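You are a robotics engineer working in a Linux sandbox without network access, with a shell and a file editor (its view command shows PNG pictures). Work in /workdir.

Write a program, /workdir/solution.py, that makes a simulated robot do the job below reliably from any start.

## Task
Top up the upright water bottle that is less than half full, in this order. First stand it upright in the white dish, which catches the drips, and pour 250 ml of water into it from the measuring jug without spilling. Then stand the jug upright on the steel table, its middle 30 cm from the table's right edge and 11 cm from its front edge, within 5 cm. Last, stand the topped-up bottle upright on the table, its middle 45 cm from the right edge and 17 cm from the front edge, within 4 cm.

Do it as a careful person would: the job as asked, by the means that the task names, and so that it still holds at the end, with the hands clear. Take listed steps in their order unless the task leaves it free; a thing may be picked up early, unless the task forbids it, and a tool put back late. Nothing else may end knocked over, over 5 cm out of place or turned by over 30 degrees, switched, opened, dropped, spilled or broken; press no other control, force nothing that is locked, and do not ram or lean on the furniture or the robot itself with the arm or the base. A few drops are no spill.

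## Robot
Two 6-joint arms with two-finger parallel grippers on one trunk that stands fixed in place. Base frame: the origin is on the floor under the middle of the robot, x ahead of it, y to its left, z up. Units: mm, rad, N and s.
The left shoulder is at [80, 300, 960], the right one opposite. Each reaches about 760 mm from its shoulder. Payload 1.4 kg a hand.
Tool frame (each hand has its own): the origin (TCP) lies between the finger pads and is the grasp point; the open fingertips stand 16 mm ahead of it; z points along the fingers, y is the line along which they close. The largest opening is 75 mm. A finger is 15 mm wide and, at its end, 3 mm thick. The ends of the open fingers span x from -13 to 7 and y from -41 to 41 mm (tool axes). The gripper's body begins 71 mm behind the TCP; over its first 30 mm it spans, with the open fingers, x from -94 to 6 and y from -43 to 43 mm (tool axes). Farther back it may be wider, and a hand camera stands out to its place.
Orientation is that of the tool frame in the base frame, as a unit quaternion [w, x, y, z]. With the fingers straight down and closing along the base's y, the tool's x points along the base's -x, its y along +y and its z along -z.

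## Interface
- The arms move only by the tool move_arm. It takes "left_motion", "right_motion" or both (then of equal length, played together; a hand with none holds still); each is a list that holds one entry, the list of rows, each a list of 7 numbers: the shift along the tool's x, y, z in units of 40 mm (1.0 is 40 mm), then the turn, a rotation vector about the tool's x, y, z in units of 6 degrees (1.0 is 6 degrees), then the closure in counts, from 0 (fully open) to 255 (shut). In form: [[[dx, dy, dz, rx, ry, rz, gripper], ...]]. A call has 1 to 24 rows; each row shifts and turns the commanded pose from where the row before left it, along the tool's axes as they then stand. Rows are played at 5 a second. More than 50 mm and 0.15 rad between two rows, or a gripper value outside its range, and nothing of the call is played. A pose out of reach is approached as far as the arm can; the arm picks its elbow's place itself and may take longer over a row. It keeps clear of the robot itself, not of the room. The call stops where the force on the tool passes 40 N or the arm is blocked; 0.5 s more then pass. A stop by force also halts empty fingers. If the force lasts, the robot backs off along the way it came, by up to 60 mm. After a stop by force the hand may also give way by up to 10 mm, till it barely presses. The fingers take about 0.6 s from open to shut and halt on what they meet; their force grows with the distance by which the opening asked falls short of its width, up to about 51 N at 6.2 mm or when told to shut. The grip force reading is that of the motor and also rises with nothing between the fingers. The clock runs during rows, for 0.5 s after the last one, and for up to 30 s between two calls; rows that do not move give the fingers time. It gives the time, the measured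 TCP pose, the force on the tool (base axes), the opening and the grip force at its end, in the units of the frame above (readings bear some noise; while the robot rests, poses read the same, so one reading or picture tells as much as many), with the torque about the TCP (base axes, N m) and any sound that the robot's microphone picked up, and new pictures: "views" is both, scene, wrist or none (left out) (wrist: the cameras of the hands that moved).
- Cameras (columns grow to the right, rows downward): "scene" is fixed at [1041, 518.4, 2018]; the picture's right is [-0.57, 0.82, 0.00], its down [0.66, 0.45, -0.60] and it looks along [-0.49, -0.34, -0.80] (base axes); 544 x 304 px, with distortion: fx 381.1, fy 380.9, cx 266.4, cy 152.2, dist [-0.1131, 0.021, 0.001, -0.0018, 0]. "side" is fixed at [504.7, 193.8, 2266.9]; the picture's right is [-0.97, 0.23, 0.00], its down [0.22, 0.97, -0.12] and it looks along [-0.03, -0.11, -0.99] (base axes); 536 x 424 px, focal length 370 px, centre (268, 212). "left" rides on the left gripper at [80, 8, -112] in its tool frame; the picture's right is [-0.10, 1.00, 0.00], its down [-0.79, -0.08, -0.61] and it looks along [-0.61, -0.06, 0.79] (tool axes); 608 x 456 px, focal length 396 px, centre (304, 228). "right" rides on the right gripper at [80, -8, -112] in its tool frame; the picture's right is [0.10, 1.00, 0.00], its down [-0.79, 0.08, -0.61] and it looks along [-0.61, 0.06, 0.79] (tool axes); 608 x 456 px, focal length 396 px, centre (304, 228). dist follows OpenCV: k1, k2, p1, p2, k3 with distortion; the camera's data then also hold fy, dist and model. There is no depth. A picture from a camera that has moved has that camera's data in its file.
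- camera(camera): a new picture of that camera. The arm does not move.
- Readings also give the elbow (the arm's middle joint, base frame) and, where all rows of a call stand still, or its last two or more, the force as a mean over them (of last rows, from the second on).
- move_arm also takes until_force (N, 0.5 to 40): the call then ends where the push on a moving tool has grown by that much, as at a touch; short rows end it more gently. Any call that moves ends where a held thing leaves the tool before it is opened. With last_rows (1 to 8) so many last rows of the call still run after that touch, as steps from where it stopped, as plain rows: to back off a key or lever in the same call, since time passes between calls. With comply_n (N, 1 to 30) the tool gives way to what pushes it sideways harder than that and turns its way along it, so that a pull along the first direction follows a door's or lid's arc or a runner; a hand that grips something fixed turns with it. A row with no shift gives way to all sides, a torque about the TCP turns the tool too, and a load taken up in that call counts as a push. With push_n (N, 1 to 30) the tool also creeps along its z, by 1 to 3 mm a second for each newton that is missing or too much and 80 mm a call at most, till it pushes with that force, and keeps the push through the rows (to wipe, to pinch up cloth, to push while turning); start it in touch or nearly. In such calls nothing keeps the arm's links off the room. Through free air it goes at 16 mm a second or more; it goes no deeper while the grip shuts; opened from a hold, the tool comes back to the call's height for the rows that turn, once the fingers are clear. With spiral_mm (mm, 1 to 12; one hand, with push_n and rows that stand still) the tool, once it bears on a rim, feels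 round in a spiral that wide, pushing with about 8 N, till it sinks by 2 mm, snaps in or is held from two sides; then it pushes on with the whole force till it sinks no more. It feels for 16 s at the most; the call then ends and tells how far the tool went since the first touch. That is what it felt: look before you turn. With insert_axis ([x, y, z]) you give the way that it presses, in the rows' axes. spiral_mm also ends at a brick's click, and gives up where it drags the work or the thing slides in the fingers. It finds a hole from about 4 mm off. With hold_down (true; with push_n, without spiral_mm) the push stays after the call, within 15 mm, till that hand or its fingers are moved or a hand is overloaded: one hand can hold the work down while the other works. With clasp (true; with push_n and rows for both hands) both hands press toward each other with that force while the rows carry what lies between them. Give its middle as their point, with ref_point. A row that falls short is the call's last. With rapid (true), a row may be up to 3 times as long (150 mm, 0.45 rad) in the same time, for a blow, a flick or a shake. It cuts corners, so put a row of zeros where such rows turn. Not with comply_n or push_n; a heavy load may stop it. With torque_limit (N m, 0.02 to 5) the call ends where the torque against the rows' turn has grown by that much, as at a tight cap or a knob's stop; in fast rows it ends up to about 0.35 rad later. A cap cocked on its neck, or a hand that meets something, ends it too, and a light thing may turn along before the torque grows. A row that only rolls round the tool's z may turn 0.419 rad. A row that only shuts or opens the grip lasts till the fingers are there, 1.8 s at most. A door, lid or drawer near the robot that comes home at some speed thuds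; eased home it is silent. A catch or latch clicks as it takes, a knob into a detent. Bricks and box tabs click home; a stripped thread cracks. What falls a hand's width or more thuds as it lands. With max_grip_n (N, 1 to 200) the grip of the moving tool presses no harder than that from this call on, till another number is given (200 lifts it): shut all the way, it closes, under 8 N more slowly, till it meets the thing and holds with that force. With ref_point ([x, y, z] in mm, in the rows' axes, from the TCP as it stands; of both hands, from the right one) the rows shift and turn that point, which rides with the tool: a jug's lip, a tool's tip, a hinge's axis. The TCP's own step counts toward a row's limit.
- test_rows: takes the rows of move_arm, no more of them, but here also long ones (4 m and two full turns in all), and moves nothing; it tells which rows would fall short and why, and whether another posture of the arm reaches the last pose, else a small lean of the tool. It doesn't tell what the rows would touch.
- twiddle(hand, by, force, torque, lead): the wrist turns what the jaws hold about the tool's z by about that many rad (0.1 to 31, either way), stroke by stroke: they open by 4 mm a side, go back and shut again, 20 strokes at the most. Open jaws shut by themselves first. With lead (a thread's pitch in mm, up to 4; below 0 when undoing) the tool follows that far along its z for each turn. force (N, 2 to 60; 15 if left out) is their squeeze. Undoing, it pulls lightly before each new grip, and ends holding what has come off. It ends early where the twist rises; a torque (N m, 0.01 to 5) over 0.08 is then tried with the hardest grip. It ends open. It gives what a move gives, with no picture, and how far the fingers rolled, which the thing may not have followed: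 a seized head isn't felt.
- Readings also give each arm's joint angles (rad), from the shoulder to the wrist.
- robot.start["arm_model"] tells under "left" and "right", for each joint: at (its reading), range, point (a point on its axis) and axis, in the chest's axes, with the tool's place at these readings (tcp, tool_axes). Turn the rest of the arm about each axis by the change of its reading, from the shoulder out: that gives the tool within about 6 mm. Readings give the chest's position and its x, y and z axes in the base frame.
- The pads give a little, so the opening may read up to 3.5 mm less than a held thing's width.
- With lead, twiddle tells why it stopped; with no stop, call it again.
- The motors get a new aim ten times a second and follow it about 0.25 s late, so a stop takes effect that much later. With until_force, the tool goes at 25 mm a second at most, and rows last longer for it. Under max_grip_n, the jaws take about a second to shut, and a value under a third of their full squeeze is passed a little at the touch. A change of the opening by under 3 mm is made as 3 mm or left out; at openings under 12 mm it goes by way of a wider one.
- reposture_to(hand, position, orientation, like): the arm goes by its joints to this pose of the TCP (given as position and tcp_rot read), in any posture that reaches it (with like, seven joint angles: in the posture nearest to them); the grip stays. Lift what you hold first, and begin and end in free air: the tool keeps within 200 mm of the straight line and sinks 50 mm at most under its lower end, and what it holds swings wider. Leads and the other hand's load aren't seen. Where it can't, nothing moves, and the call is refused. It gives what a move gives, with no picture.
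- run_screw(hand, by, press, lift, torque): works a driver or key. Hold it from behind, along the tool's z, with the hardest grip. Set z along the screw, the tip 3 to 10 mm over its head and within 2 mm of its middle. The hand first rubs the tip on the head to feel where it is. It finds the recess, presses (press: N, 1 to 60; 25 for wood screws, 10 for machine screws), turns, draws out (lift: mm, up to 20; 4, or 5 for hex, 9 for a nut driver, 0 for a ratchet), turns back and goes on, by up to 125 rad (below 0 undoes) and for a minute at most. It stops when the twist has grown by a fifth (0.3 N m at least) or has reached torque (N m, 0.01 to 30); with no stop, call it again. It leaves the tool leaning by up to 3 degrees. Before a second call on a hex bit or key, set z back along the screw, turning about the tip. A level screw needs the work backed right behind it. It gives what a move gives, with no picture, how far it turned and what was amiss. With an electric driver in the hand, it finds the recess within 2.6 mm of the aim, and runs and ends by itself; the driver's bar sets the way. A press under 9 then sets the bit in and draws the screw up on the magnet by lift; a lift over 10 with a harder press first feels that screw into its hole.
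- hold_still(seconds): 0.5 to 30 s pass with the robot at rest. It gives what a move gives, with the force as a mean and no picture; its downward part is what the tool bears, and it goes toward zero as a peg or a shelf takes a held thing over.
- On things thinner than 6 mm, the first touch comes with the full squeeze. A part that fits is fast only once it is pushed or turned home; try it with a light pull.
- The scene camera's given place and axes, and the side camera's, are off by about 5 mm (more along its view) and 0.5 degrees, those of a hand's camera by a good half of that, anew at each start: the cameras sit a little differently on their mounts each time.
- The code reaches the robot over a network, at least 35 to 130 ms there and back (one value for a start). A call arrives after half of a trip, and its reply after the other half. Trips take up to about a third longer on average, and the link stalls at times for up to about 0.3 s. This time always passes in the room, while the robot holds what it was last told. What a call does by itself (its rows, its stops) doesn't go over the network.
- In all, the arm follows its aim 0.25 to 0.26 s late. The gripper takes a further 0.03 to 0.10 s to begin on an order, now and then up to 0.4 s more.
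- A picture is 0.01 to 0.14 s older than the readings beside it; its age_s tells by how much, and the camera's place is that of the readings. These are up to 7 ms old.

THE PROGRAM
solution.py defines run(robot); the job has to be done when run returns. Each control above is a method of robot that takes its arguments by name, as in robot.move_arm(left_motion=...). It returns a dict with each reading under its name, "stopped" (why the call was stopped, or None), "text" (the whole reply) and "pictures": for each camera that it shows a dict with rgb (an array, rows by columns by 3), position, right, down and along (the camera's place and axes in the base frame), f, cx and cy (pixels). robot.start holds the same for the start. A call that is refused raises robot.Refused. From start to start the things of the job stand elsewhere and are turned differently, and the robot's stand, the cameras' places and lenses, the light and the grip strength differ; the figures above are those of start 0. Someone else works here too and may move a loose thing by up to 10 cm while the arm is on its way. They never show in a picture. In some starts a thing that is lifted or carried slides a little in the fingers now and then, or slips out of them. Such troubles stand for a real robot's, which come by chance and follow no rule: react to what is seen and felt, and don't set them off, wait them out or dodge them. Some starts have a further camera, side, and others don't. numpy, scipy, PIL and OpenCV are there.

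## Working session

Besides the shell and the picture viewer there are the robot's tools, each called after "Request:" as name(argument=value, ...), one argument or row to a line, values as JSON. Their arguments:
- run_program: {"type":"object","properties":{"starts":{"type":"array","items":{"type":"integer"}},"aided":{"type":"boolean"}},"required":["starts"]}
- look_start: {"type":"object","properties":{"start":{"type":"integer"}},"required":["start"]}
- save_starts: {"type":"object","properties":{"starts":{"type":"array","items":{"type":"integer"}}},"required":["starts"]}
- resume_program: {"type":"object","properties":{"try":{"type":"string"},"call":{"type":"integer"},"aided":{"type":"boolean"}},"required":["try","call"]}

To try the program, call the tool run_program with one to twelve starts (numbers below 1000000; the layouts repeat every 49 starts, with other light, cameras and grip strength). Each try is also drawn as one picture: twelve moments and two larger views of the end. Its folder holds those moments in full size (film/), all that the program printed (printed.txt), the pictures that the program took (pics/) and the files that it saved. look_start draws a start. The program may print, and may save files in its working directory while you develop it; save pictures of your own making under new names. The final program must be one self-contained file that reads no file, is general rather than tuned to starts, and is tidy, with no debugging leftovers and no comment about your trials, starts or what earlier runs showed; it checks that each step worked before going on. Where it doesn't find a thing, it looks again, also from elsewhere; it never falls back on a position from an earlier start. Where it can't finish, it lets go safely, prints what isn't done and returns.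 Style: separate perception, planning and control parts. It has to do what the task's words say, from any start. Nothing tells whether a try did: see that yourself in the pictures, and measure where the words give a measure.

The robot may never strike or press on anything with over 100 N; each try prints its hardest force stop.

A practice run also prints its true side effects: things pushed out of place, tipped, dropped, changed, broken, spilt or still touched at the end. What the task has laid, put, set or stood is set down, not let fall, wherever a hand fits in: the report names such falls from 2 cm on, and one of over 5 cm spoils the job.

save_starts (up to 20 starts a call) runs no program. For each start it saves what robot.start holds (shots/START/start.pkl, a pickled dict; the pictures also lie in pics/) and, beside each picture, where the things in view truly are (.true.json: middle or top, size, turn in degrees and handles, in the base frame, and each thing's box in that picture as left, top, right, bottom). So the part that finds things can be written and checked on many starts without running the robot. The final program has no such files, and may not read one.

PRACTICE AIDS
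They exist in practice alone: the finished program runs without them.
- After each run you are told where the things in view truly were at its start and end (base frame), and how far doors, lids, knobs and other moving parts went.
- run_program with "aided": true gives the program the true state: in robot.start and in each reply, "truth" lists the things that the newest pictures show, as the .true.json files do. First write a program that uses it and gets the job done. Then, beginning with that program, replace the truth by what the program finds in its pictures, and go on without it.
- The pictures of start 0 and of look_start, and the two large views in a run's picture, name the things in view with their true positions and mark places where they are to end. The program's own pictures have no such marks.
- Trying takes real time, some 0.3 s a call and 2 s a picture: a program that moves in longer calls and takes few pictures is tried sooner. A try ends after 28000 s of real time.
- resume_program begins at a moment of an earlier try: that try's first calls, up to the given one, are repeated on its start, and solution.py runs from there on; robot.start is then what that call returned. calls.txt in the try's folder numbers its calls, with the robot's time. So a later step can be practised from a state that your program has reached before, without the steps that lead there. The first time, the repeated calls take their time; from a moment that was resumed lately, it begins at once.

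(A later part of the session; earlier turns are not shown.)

View /workdir/v/a.png

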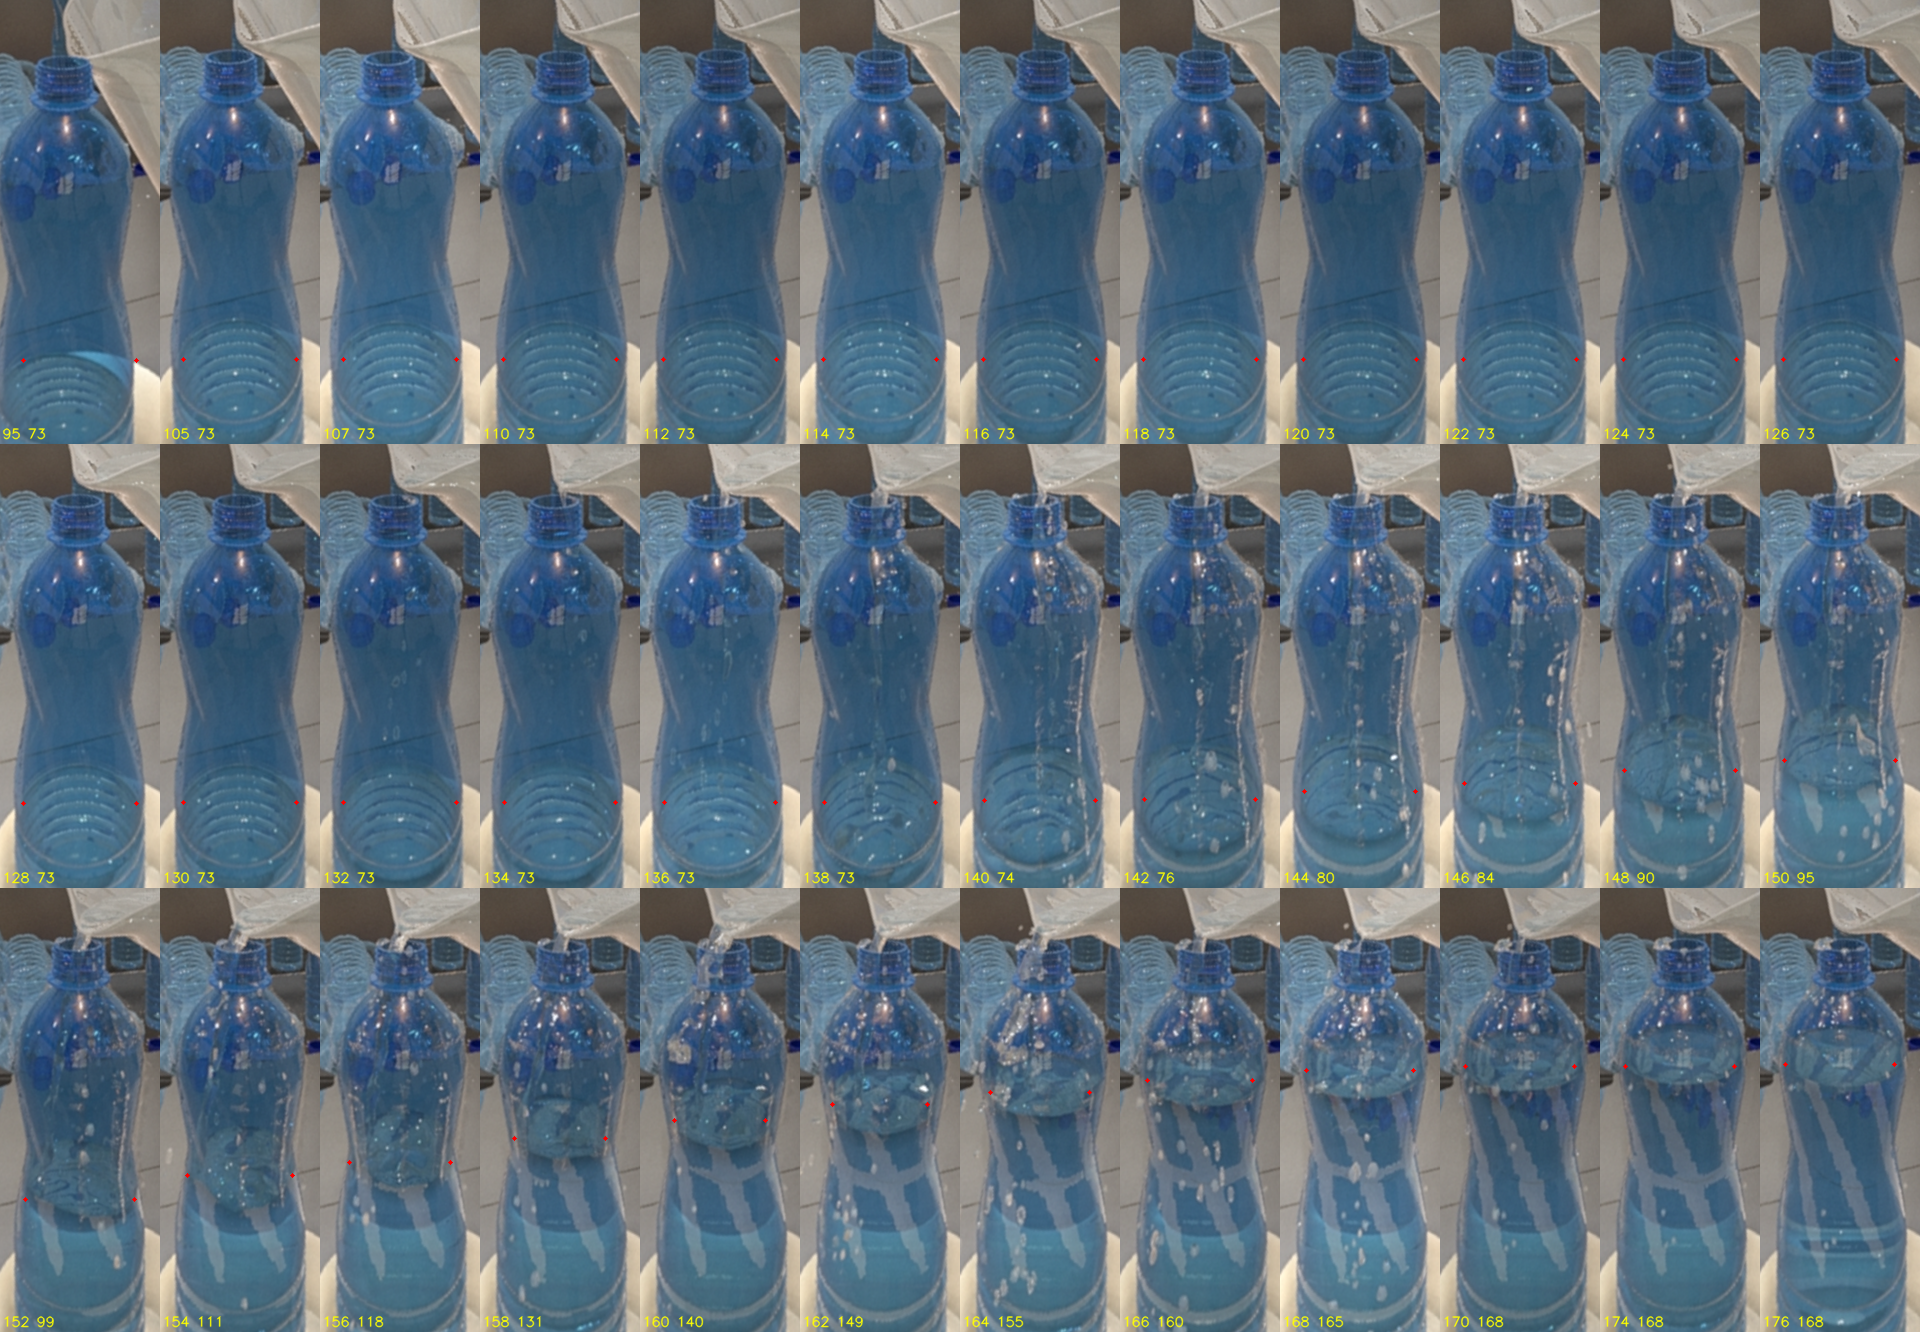

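```bash
cd /workdir && export OMP_NUM_THREADS=1 OPENBLAS_NUM_THREADS=1 && awk '$1+0>=68 && $1+0<=112' runs/022_start116/log.txt | cut -c1-260; timeout 200 python3 rec.py 022_start116 3 80-108
```

```text
 68  107.1   767s   l rep travel<go<watch<_watch miss[ 28. -70.  -3.] dq[  9.7  15.1 -19.7  12.2  10.   -4.9] w74.8 g0.0 F[ 3. -3.  4.] W0.0 lead0 
 69  108.0   776s   l rep travel<go<watch<_watch miss[ 2. -0.  1.] dq[ 0.   0.4 -0.7  0.5  0.2 -0.6] w74.8 g0.0 F[ 4. -1.  4.] W0.0 lead0 
 70  109.0   778s      fit bottle 0.39 sh0.82 su0.3
 70  109.0   779s      fit jug 0.54 sh0.67 su1.2
 70  109.0   779s   pic l look<check<_check_bottle<_approach dish[560.  -3. 890.] err[ 8. -1.  0.] bottle[561.  -2. 894.] err[ 8. -2.  0.] jug*[ 606. -219.  924.] err[ 6. -1. -0.] dyaw-1 tilt1/1 lv73
 71  109.0   797s   r rep move<lead<carry<_approach miss[ -25. -102. -157.] dq[-11.   -5.1  40.  -33.1   3.8  27.9] w9.9 g53.7 F[ -1.   0. -12.] W7.3 lead94 
 72  111.0   804s   r rep move<lead<carry<_approach miss[ -20.  -92. -136.] dq[ -9.8  -5.5  36.1 -29.3   3.4  24.7] w9.9 g54.2 F[  0.  -0. -13.] W7.3 lead94 
 73  111.8   812s   r rep move<lead<carry<_approach miss[ -17.  -79. -117.] dq[ -8.3  -5.6  32.4 -25.8   3.2  20.8] w9.9 g54.1 F[  5.   0. -10.] W7.3 lead94 
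 74  112.6   821s   r rep move<lead<carry<_approach miss[-13. -67. -95.] dq[ -7.1  -5.6  27.9 -21.9   2.6  17.7] w9.9 g54.4 F[ 4. -0. -6.] W7.3 lead94 
 75  113.4   828s   r rep move<lead<carry<_approach miss[-10. -53. -72.] dq[ -5.5  -5.5  23.2 -17.9   2.1  14.3] w9.9 g54.4 F[ -7.  -1. -12.] W7.3 lead94 
 76  114.2   837s   r rep move<lead<carry<_approach miss[ -9. -42. -46.] dq[ -4.3  -5.5  18.2 -14.    1.6  10.6] w9.9 g53.7 F[ -6.  -1. -12.] W7.3 lead94 
 77  115.0   846s   r rep move<lead<carry<_approach miss[ -8. -28. -24.] dq[-2.8 -4.7 12.4 -9.2  1.1  7.4] w9.9 g53.6 F[ -7.  -2. -12.] W7.3 lead94 
 78  115.9   853s   r rep move<lead<carry<_approach miss[ -7. -15.  -7.] dq[-1.3 -3.2  6.8 -4.9  0.9  4.2] w9.9 g54.1 F[-10.  -2. -14.] W7.3 lead94 
 79  116.7   860s   r rep move<lead<carry<_approach miss[-4. -3. 10.] dq[-0.1 -1.2  0.4 -0.5  0.3  0.9] w9.9 g53.9 F[-12.  -3. -14.] W7.3 lead94 
 80  117.5   867s   r rep settle<carry<_approach<run miss[-2. -0.  1.] dq[-0.  -0.4  0.3  0.1 -0.1  0.3] w9.9 g54.0 F[ -6.  -2. -11.] W7.3 lead86 
 81  118.3   869s      fit bottle 0.40 sh0.81 su0.4
 81  118.3   870s      fit jug 0.39 sh0.92 su1.1
 81  118.3   871s   pic l look<check<_check_bottle<_approach dish[560.  -3. 890.] err[ 8. -1.  0.] bottle[561.  -2. 894.] err[ 8. -2.  0.] jug*[ 615. -161. 1066.] err[ 6. -3. -8.] dyaw-0 tilt28/28 lv73
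 82  118.3   895s   l rep travel<go<watch<_watch miss[20. 46. 12.] dq[   4.8  -11.8   14.3  -14.4    4.6 -142.6] w74.8 g0.0 F[-2.  0. -2.] W0.0 lead0 
 83  121.2   904s   l rep travel<go<watch<_watch miss[18. 44.  0.] dq[   4.2  -10.5   12.8  -13.2    4.1 -127.1] w74.8 g0.1 F[-3.  0. -4.] W0.0 lead0 
 84  122.1   918s   l rep travel<go<watch<_watch miss[13. 40. -9.] dq[   4.    -9.2   10.8  -11.1    3.7 -111.3] w74.8 g0.0 F[-2. -0. -2.] W0.0 lead0 
 85  123.0   926s   l rep travel<go<watch<_watch miss[  8.  36. -17.] dq[  3.3  -7.9   9.4  -9.7   3.  -95.5] w74.8 g0.0 F[-2.  0. -2.] W0.0 lead0 
 86  123.8   933s   l rep travel<go<watch<_watch miss[  2.  30. -22.] dq[  2.6  -6.7   8.1  -8.3   2.5 -79.2] w74.8 g0.0 F[-5.  1. -4.] W0.0 lead0 
 87  124.7   942s   l rep travel<go<watch<_watch miss[ -3.  23. -23.] dq[  2.2  -5.3   6.4  -6.4   2.1 -63.8] w74.8 g0.2 F[-5.  1. -3.] W0.0 lead0 
 88  125.5   949s   l rep travel<go<watch<_watch miss[ -6.  16. -21.] dq[  1.7  -4.1   4.9  -4.9   1.5 -47.7] w74.8 g0.0 F[-2. -1.  0.] W0.0 lead0 
 89  126.5   958s   l rep travel<go<watch<_watch miss[ -8.  10. -15.] dq[  1.2  -3.1   3.7  -3.7   1.1 -31.7] w74.8 g0.1 F[-5.  0. -4.] W0.0 lead0 
 90  127.3   965s   l rep travel<go<watch<_watch miss[-6.  4. -8.] dq[  0.8  -1.7   1.9  -1.8   0.9 -16.2] w74.8 g0.1 F[-4.  0. -3.] W0.0 lead0 
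 91  128.2   973s   l rep travel<go<watch<_watch miss[-1. -1. -0.] dq[ 0.3 -0.3  0.4 -0.5  0.3 -0.5] w74.8 g0.1 F[-6. -0. -5.] W0.0 lead0 
 92  129.0   976s      fit bottle 0.31 sh0.83 su0.4
 92  129.0   976s      fit jug 0.41 sh0.79 su0.9
 92  129.0   976s   pic l look<check<_check_bottle<_approach dish[560.  -3. 890.] err[ 8. -1.  0.] bottle[561.  -2. 894.] err[ 8. -2.  0.] jug*[ 615. -161. 1068.] err[ 7. -2. -6.] dyaw-1 tilt28/28 lv73
 93  129.0   994s   r rep move<lead<_aim<_approach miss[  9. -14.   9.] dq[-2.4  1.7 -4.9  3.7 -3.1 -1.2] w9.9 g54.2 F[ 7.  2. -2.] W7.3 lead85 
 94  131.0  1005s   r rep move<lead<_aim<_approach miss[  5.   2. -10.] dq[ 0.   1.6 -0.9  0.5 -0.2 -0.4] w9.7 g53.5 F[11.  4. -3.] W7.3 lead85 
 95  131.8  1011s   pic l _approach<run<pour<g dish[560.  -3. 890.] err[ 8. -2.  0.] bottle[561.  -2. 894.] err[ 20. -15.   0.] jug*[ 606. -127. 1034.] err[ 8. -4. -5.] dyaw-1 tilt28/29 lv73
 95  131.8  1011s _STREAM
 96  131.8  1016s   pic l _look<look<_stream<g dish[560.  -3. 890.] err[ 8. -2.  0.] bottle[561.  -2. 894.] err[ 20. -15.   0.] jug*[ 606. -127. 1034.] err[ 8. -4. -5.] dyaw-1 tilt28/29 lv73
 97  131.8  1024s      fit bottle 0.36 sh0.81 su0.9
 97  131.8  1024s      fit jug 0.50 sh0.74 su0.7
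 97  131.8  1024s      fit jug 0.50 sh0.74 su0.4
 97  131.8  1024s    POUR tilt 28.0/28.4 dry 0 water 950 poured 0 flow 25.9 lip [-18.7 -13.    0.1]
 97  131.8  1024s   pic l look<check<_check_bottle<_look dish[560.  -3. 890.] err[ 8. -2.  0.] bottle?[548.  11. 894.] err[ 7. -2.  0.] jug*[ 607. -127. 1033.] err[ 8. -4. -6.] dyaw-1 tilt28/29 lv73
 98  131.8  1058s   r rep move<lead<_aim<_stream miss[ 3.  1. -3.] dq[ 0.   1.  -1.1  0.6  0.1 -0.3] w9.7 g53.6 F[11.  4. -2.] W7.3 lead89 
 99  133.8  1062s      fit bottle 0.29 sh0.79 su0.9
 99  133.8  1062s      fit jug 0.46 sh0.75 su0.8
 99  133.8  1062s    POUR tilt 28.0/28.4 dry 0 water 856 poured 0 flow 0.0 lip [-4.1 -3.6  9.2]
 99  133.8  1062s   pic l _look<look<_stream<g dish[560.  -3. 890.] err[ 8. -2.  0.] bottle?[548.  11. 894.] err[ 9. -3.  0.] jug*[ 594. -115. 1042.] err[ 8. -5. -7.] dyaw-1 tilt28/28 lv73
100  133.8  1074s   r rep move<lead<_aim<_stream miss[ 2. -2. -2.] dq[-0.4  0.4 -0.3  0.  -0.2  0.5] w9.7 g54.0 F[ 9.  2. -1.] W7.3 lead90 
101  134.7  1076s      fit bottle 0.33 sh0.79 su0.8
101  134.7  1076s      fit jug 0.44 sh0.75 su0.7
101  134.7  1076s    POUR tilt 29.3/28.8 dry 0 water 836 poured 0 flow 0.0 lip [-5.7 -2.8 12.2]
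101  134.7  1076s   pic l _look<look<_stream<g dish[560.  -3. 890.] err[ 8. -2.  0.] bottle?[548.  11. 894.] err[ 7. -3.  0.] jug*[ 594. -117. 1046.] err[ 8. -4. -7.] dyaw-0 tilt29/29 lv73
102  134.7  1086s   r rep move<lead<_aim<_stream miss[ 0. -0. -0.] dq[ 0.  -0.   0.2 -0.4  0.3  0.4] w9.7 g54.3 F[ 4.  1. -6.] W7.3 lead91 
103  135.6  1089s      fit bottle 0.31 sh0.79 su0.8
103  135.6  1089s      fit jug 0.44 sh0.75 su0.5
103  135.6  1089s    POUR tilt 30.6/30.2 dry 0 water 818 poured 0 flow 0.0 lip [-3.9 -1.3 12.4]
103  135.6  1089s   pic l _look<look<_stream<g dish[560.  -3. 890.] err[ 8. -2.  0.] bottle?[548.  11. 894.] err[ 8. -3.  0.] jug*[ 592. -118. 1049.] err[ 8. -4. -7.] dyaw-1 tilt30/30 lv73
104  135.6  1107s   r rep move<lead<_aim<_stream miss[-0. -0. -3.] dq[-0.  -0.1  0.7 -0.4 -0.   0.5] w9.7 g53.7 F[ 2.  1. -8.] W7.3 lead91 
105  136.5  1111s      fit bottle 0.18 sh0.79 su1.4
105  136.5  1111s      fit jug 0.43 sh0.75 su0.6
105  136.5  1111s    POUR tilt 31.9/31.5 dry 0 water 798 poured 0 flow 0.0 lip [-3.   0.6  9.2]
105  136.5  1111s   pic l _look<look<_stream<g dish[560.  -3. 890.] err[ 8. -2.  0.] bottle?[548.  11. 894.] err[ 8. -4. -1.] jug*[ 591. -119. 1049.] err[ 8. -5. -7.] dyaw-0 tilt31/32 lv73
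106  136.5  1130s   r rep move<lead<_aim<_stream miss[-1. -0. -3.] dq[ 0.1 -0.3  1.  -0.6  0.3 -0.1] w9.7 g53.9 F[ -0.  -1. -11.] W7.3 lead92 
107  137.3  1136s   pic l _look<look<_stream<g dish[560.  -3. 890.] err[ 8. -2.  0.] bottle?[548.  11. 894.] err[ 8. -5. -1.] jug*[ 592. -122. 1051.] err[ 8. -6. -8.] dyaw-0 tilt33/33 lv73
108  137.3  1145s      fit bottle 0.27 sh0.79 su2.1
108  137.3  1145s      fit jug 0.44 sh0.75 su0.5
108  137.3  1145s      fit jug 0.44 sh0.75 su0.3
108  137.3  1145s    POUR tilt 33.1/33.2 dry 0 water 780 poured 0 flow 0.0 lip [-3.6  1.1  6.8]
108  137.3  1145s   pic l look<check<_check_bottle<_look dish[560.  -3. 890.] err[ 8. -2.  0.] bottle?[548.  11. 894.] err[ 8. -5. -1.] jug*[ 592. -122. 1051.] err[ 8. -6. -9.] dyaw-0 tilt33/33 lv73
109  137.3  1212s   r rep move<lead<_aim<_stream miss[-1. -1.  4.] dq[-0.1 -0.4  0.2 -0.3 -0.3 -0.2] w9.7 g54.3 F[ -3.  -2. -11.] W7.3 lead94 
110  139.7  1218s      fit bottle 0.35 sh0.79 su1.0
110  139.7  1218s      fit jug 0.39 sh0.75 su0.7
110  139.7  1218s    POUR tilt 34.3/34.4 dry 0 water 760 poured 0 flow 0.0 lip [-3.5  1.4 13.7]
110  139.7  1218s   pic l _look<look<_stream<g dish[560.  -3. 890.] err[ 8. -2.  0.] bottle?[548.  11. 894.] err[ 6. -1.  0.] jug*[ 593. -123. 1061.] err[  8.  -5. -10.] dyaw-0 tilt34/35 lv73
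111  139.7  1255s   r rep move<lead<_aim<_stream miss[-2. -1.  4.] dq[-0.  -0.5  0.  -0.  -0.   0.2] w9.7 g53.5 F[ -7.  -4. -14.] W7.3 lead92 
112  140.6  1262s      fit bottle 0.34 sh0.79 su0.9
112  140.6  1262s      fit jug 0.39 sh0.74 su0.8
112  140.6  1262s    POUR tilt 35.5/35.3 dry 0 water 742 poured 0 flow 0.0 lip [-3.2  0.9 15.1]
112  140.6  1262s   pic l _look<look<_stream<g dish[560.  -3. 890.] err[ 8. -2.  0.] bottle?[548.  11. 894.] err[ 6. -1.  0.] jug*[ 593. -124. 1064.] err[ 9. -6. -9.] dyaw-1 tilt35/36 lv73
```

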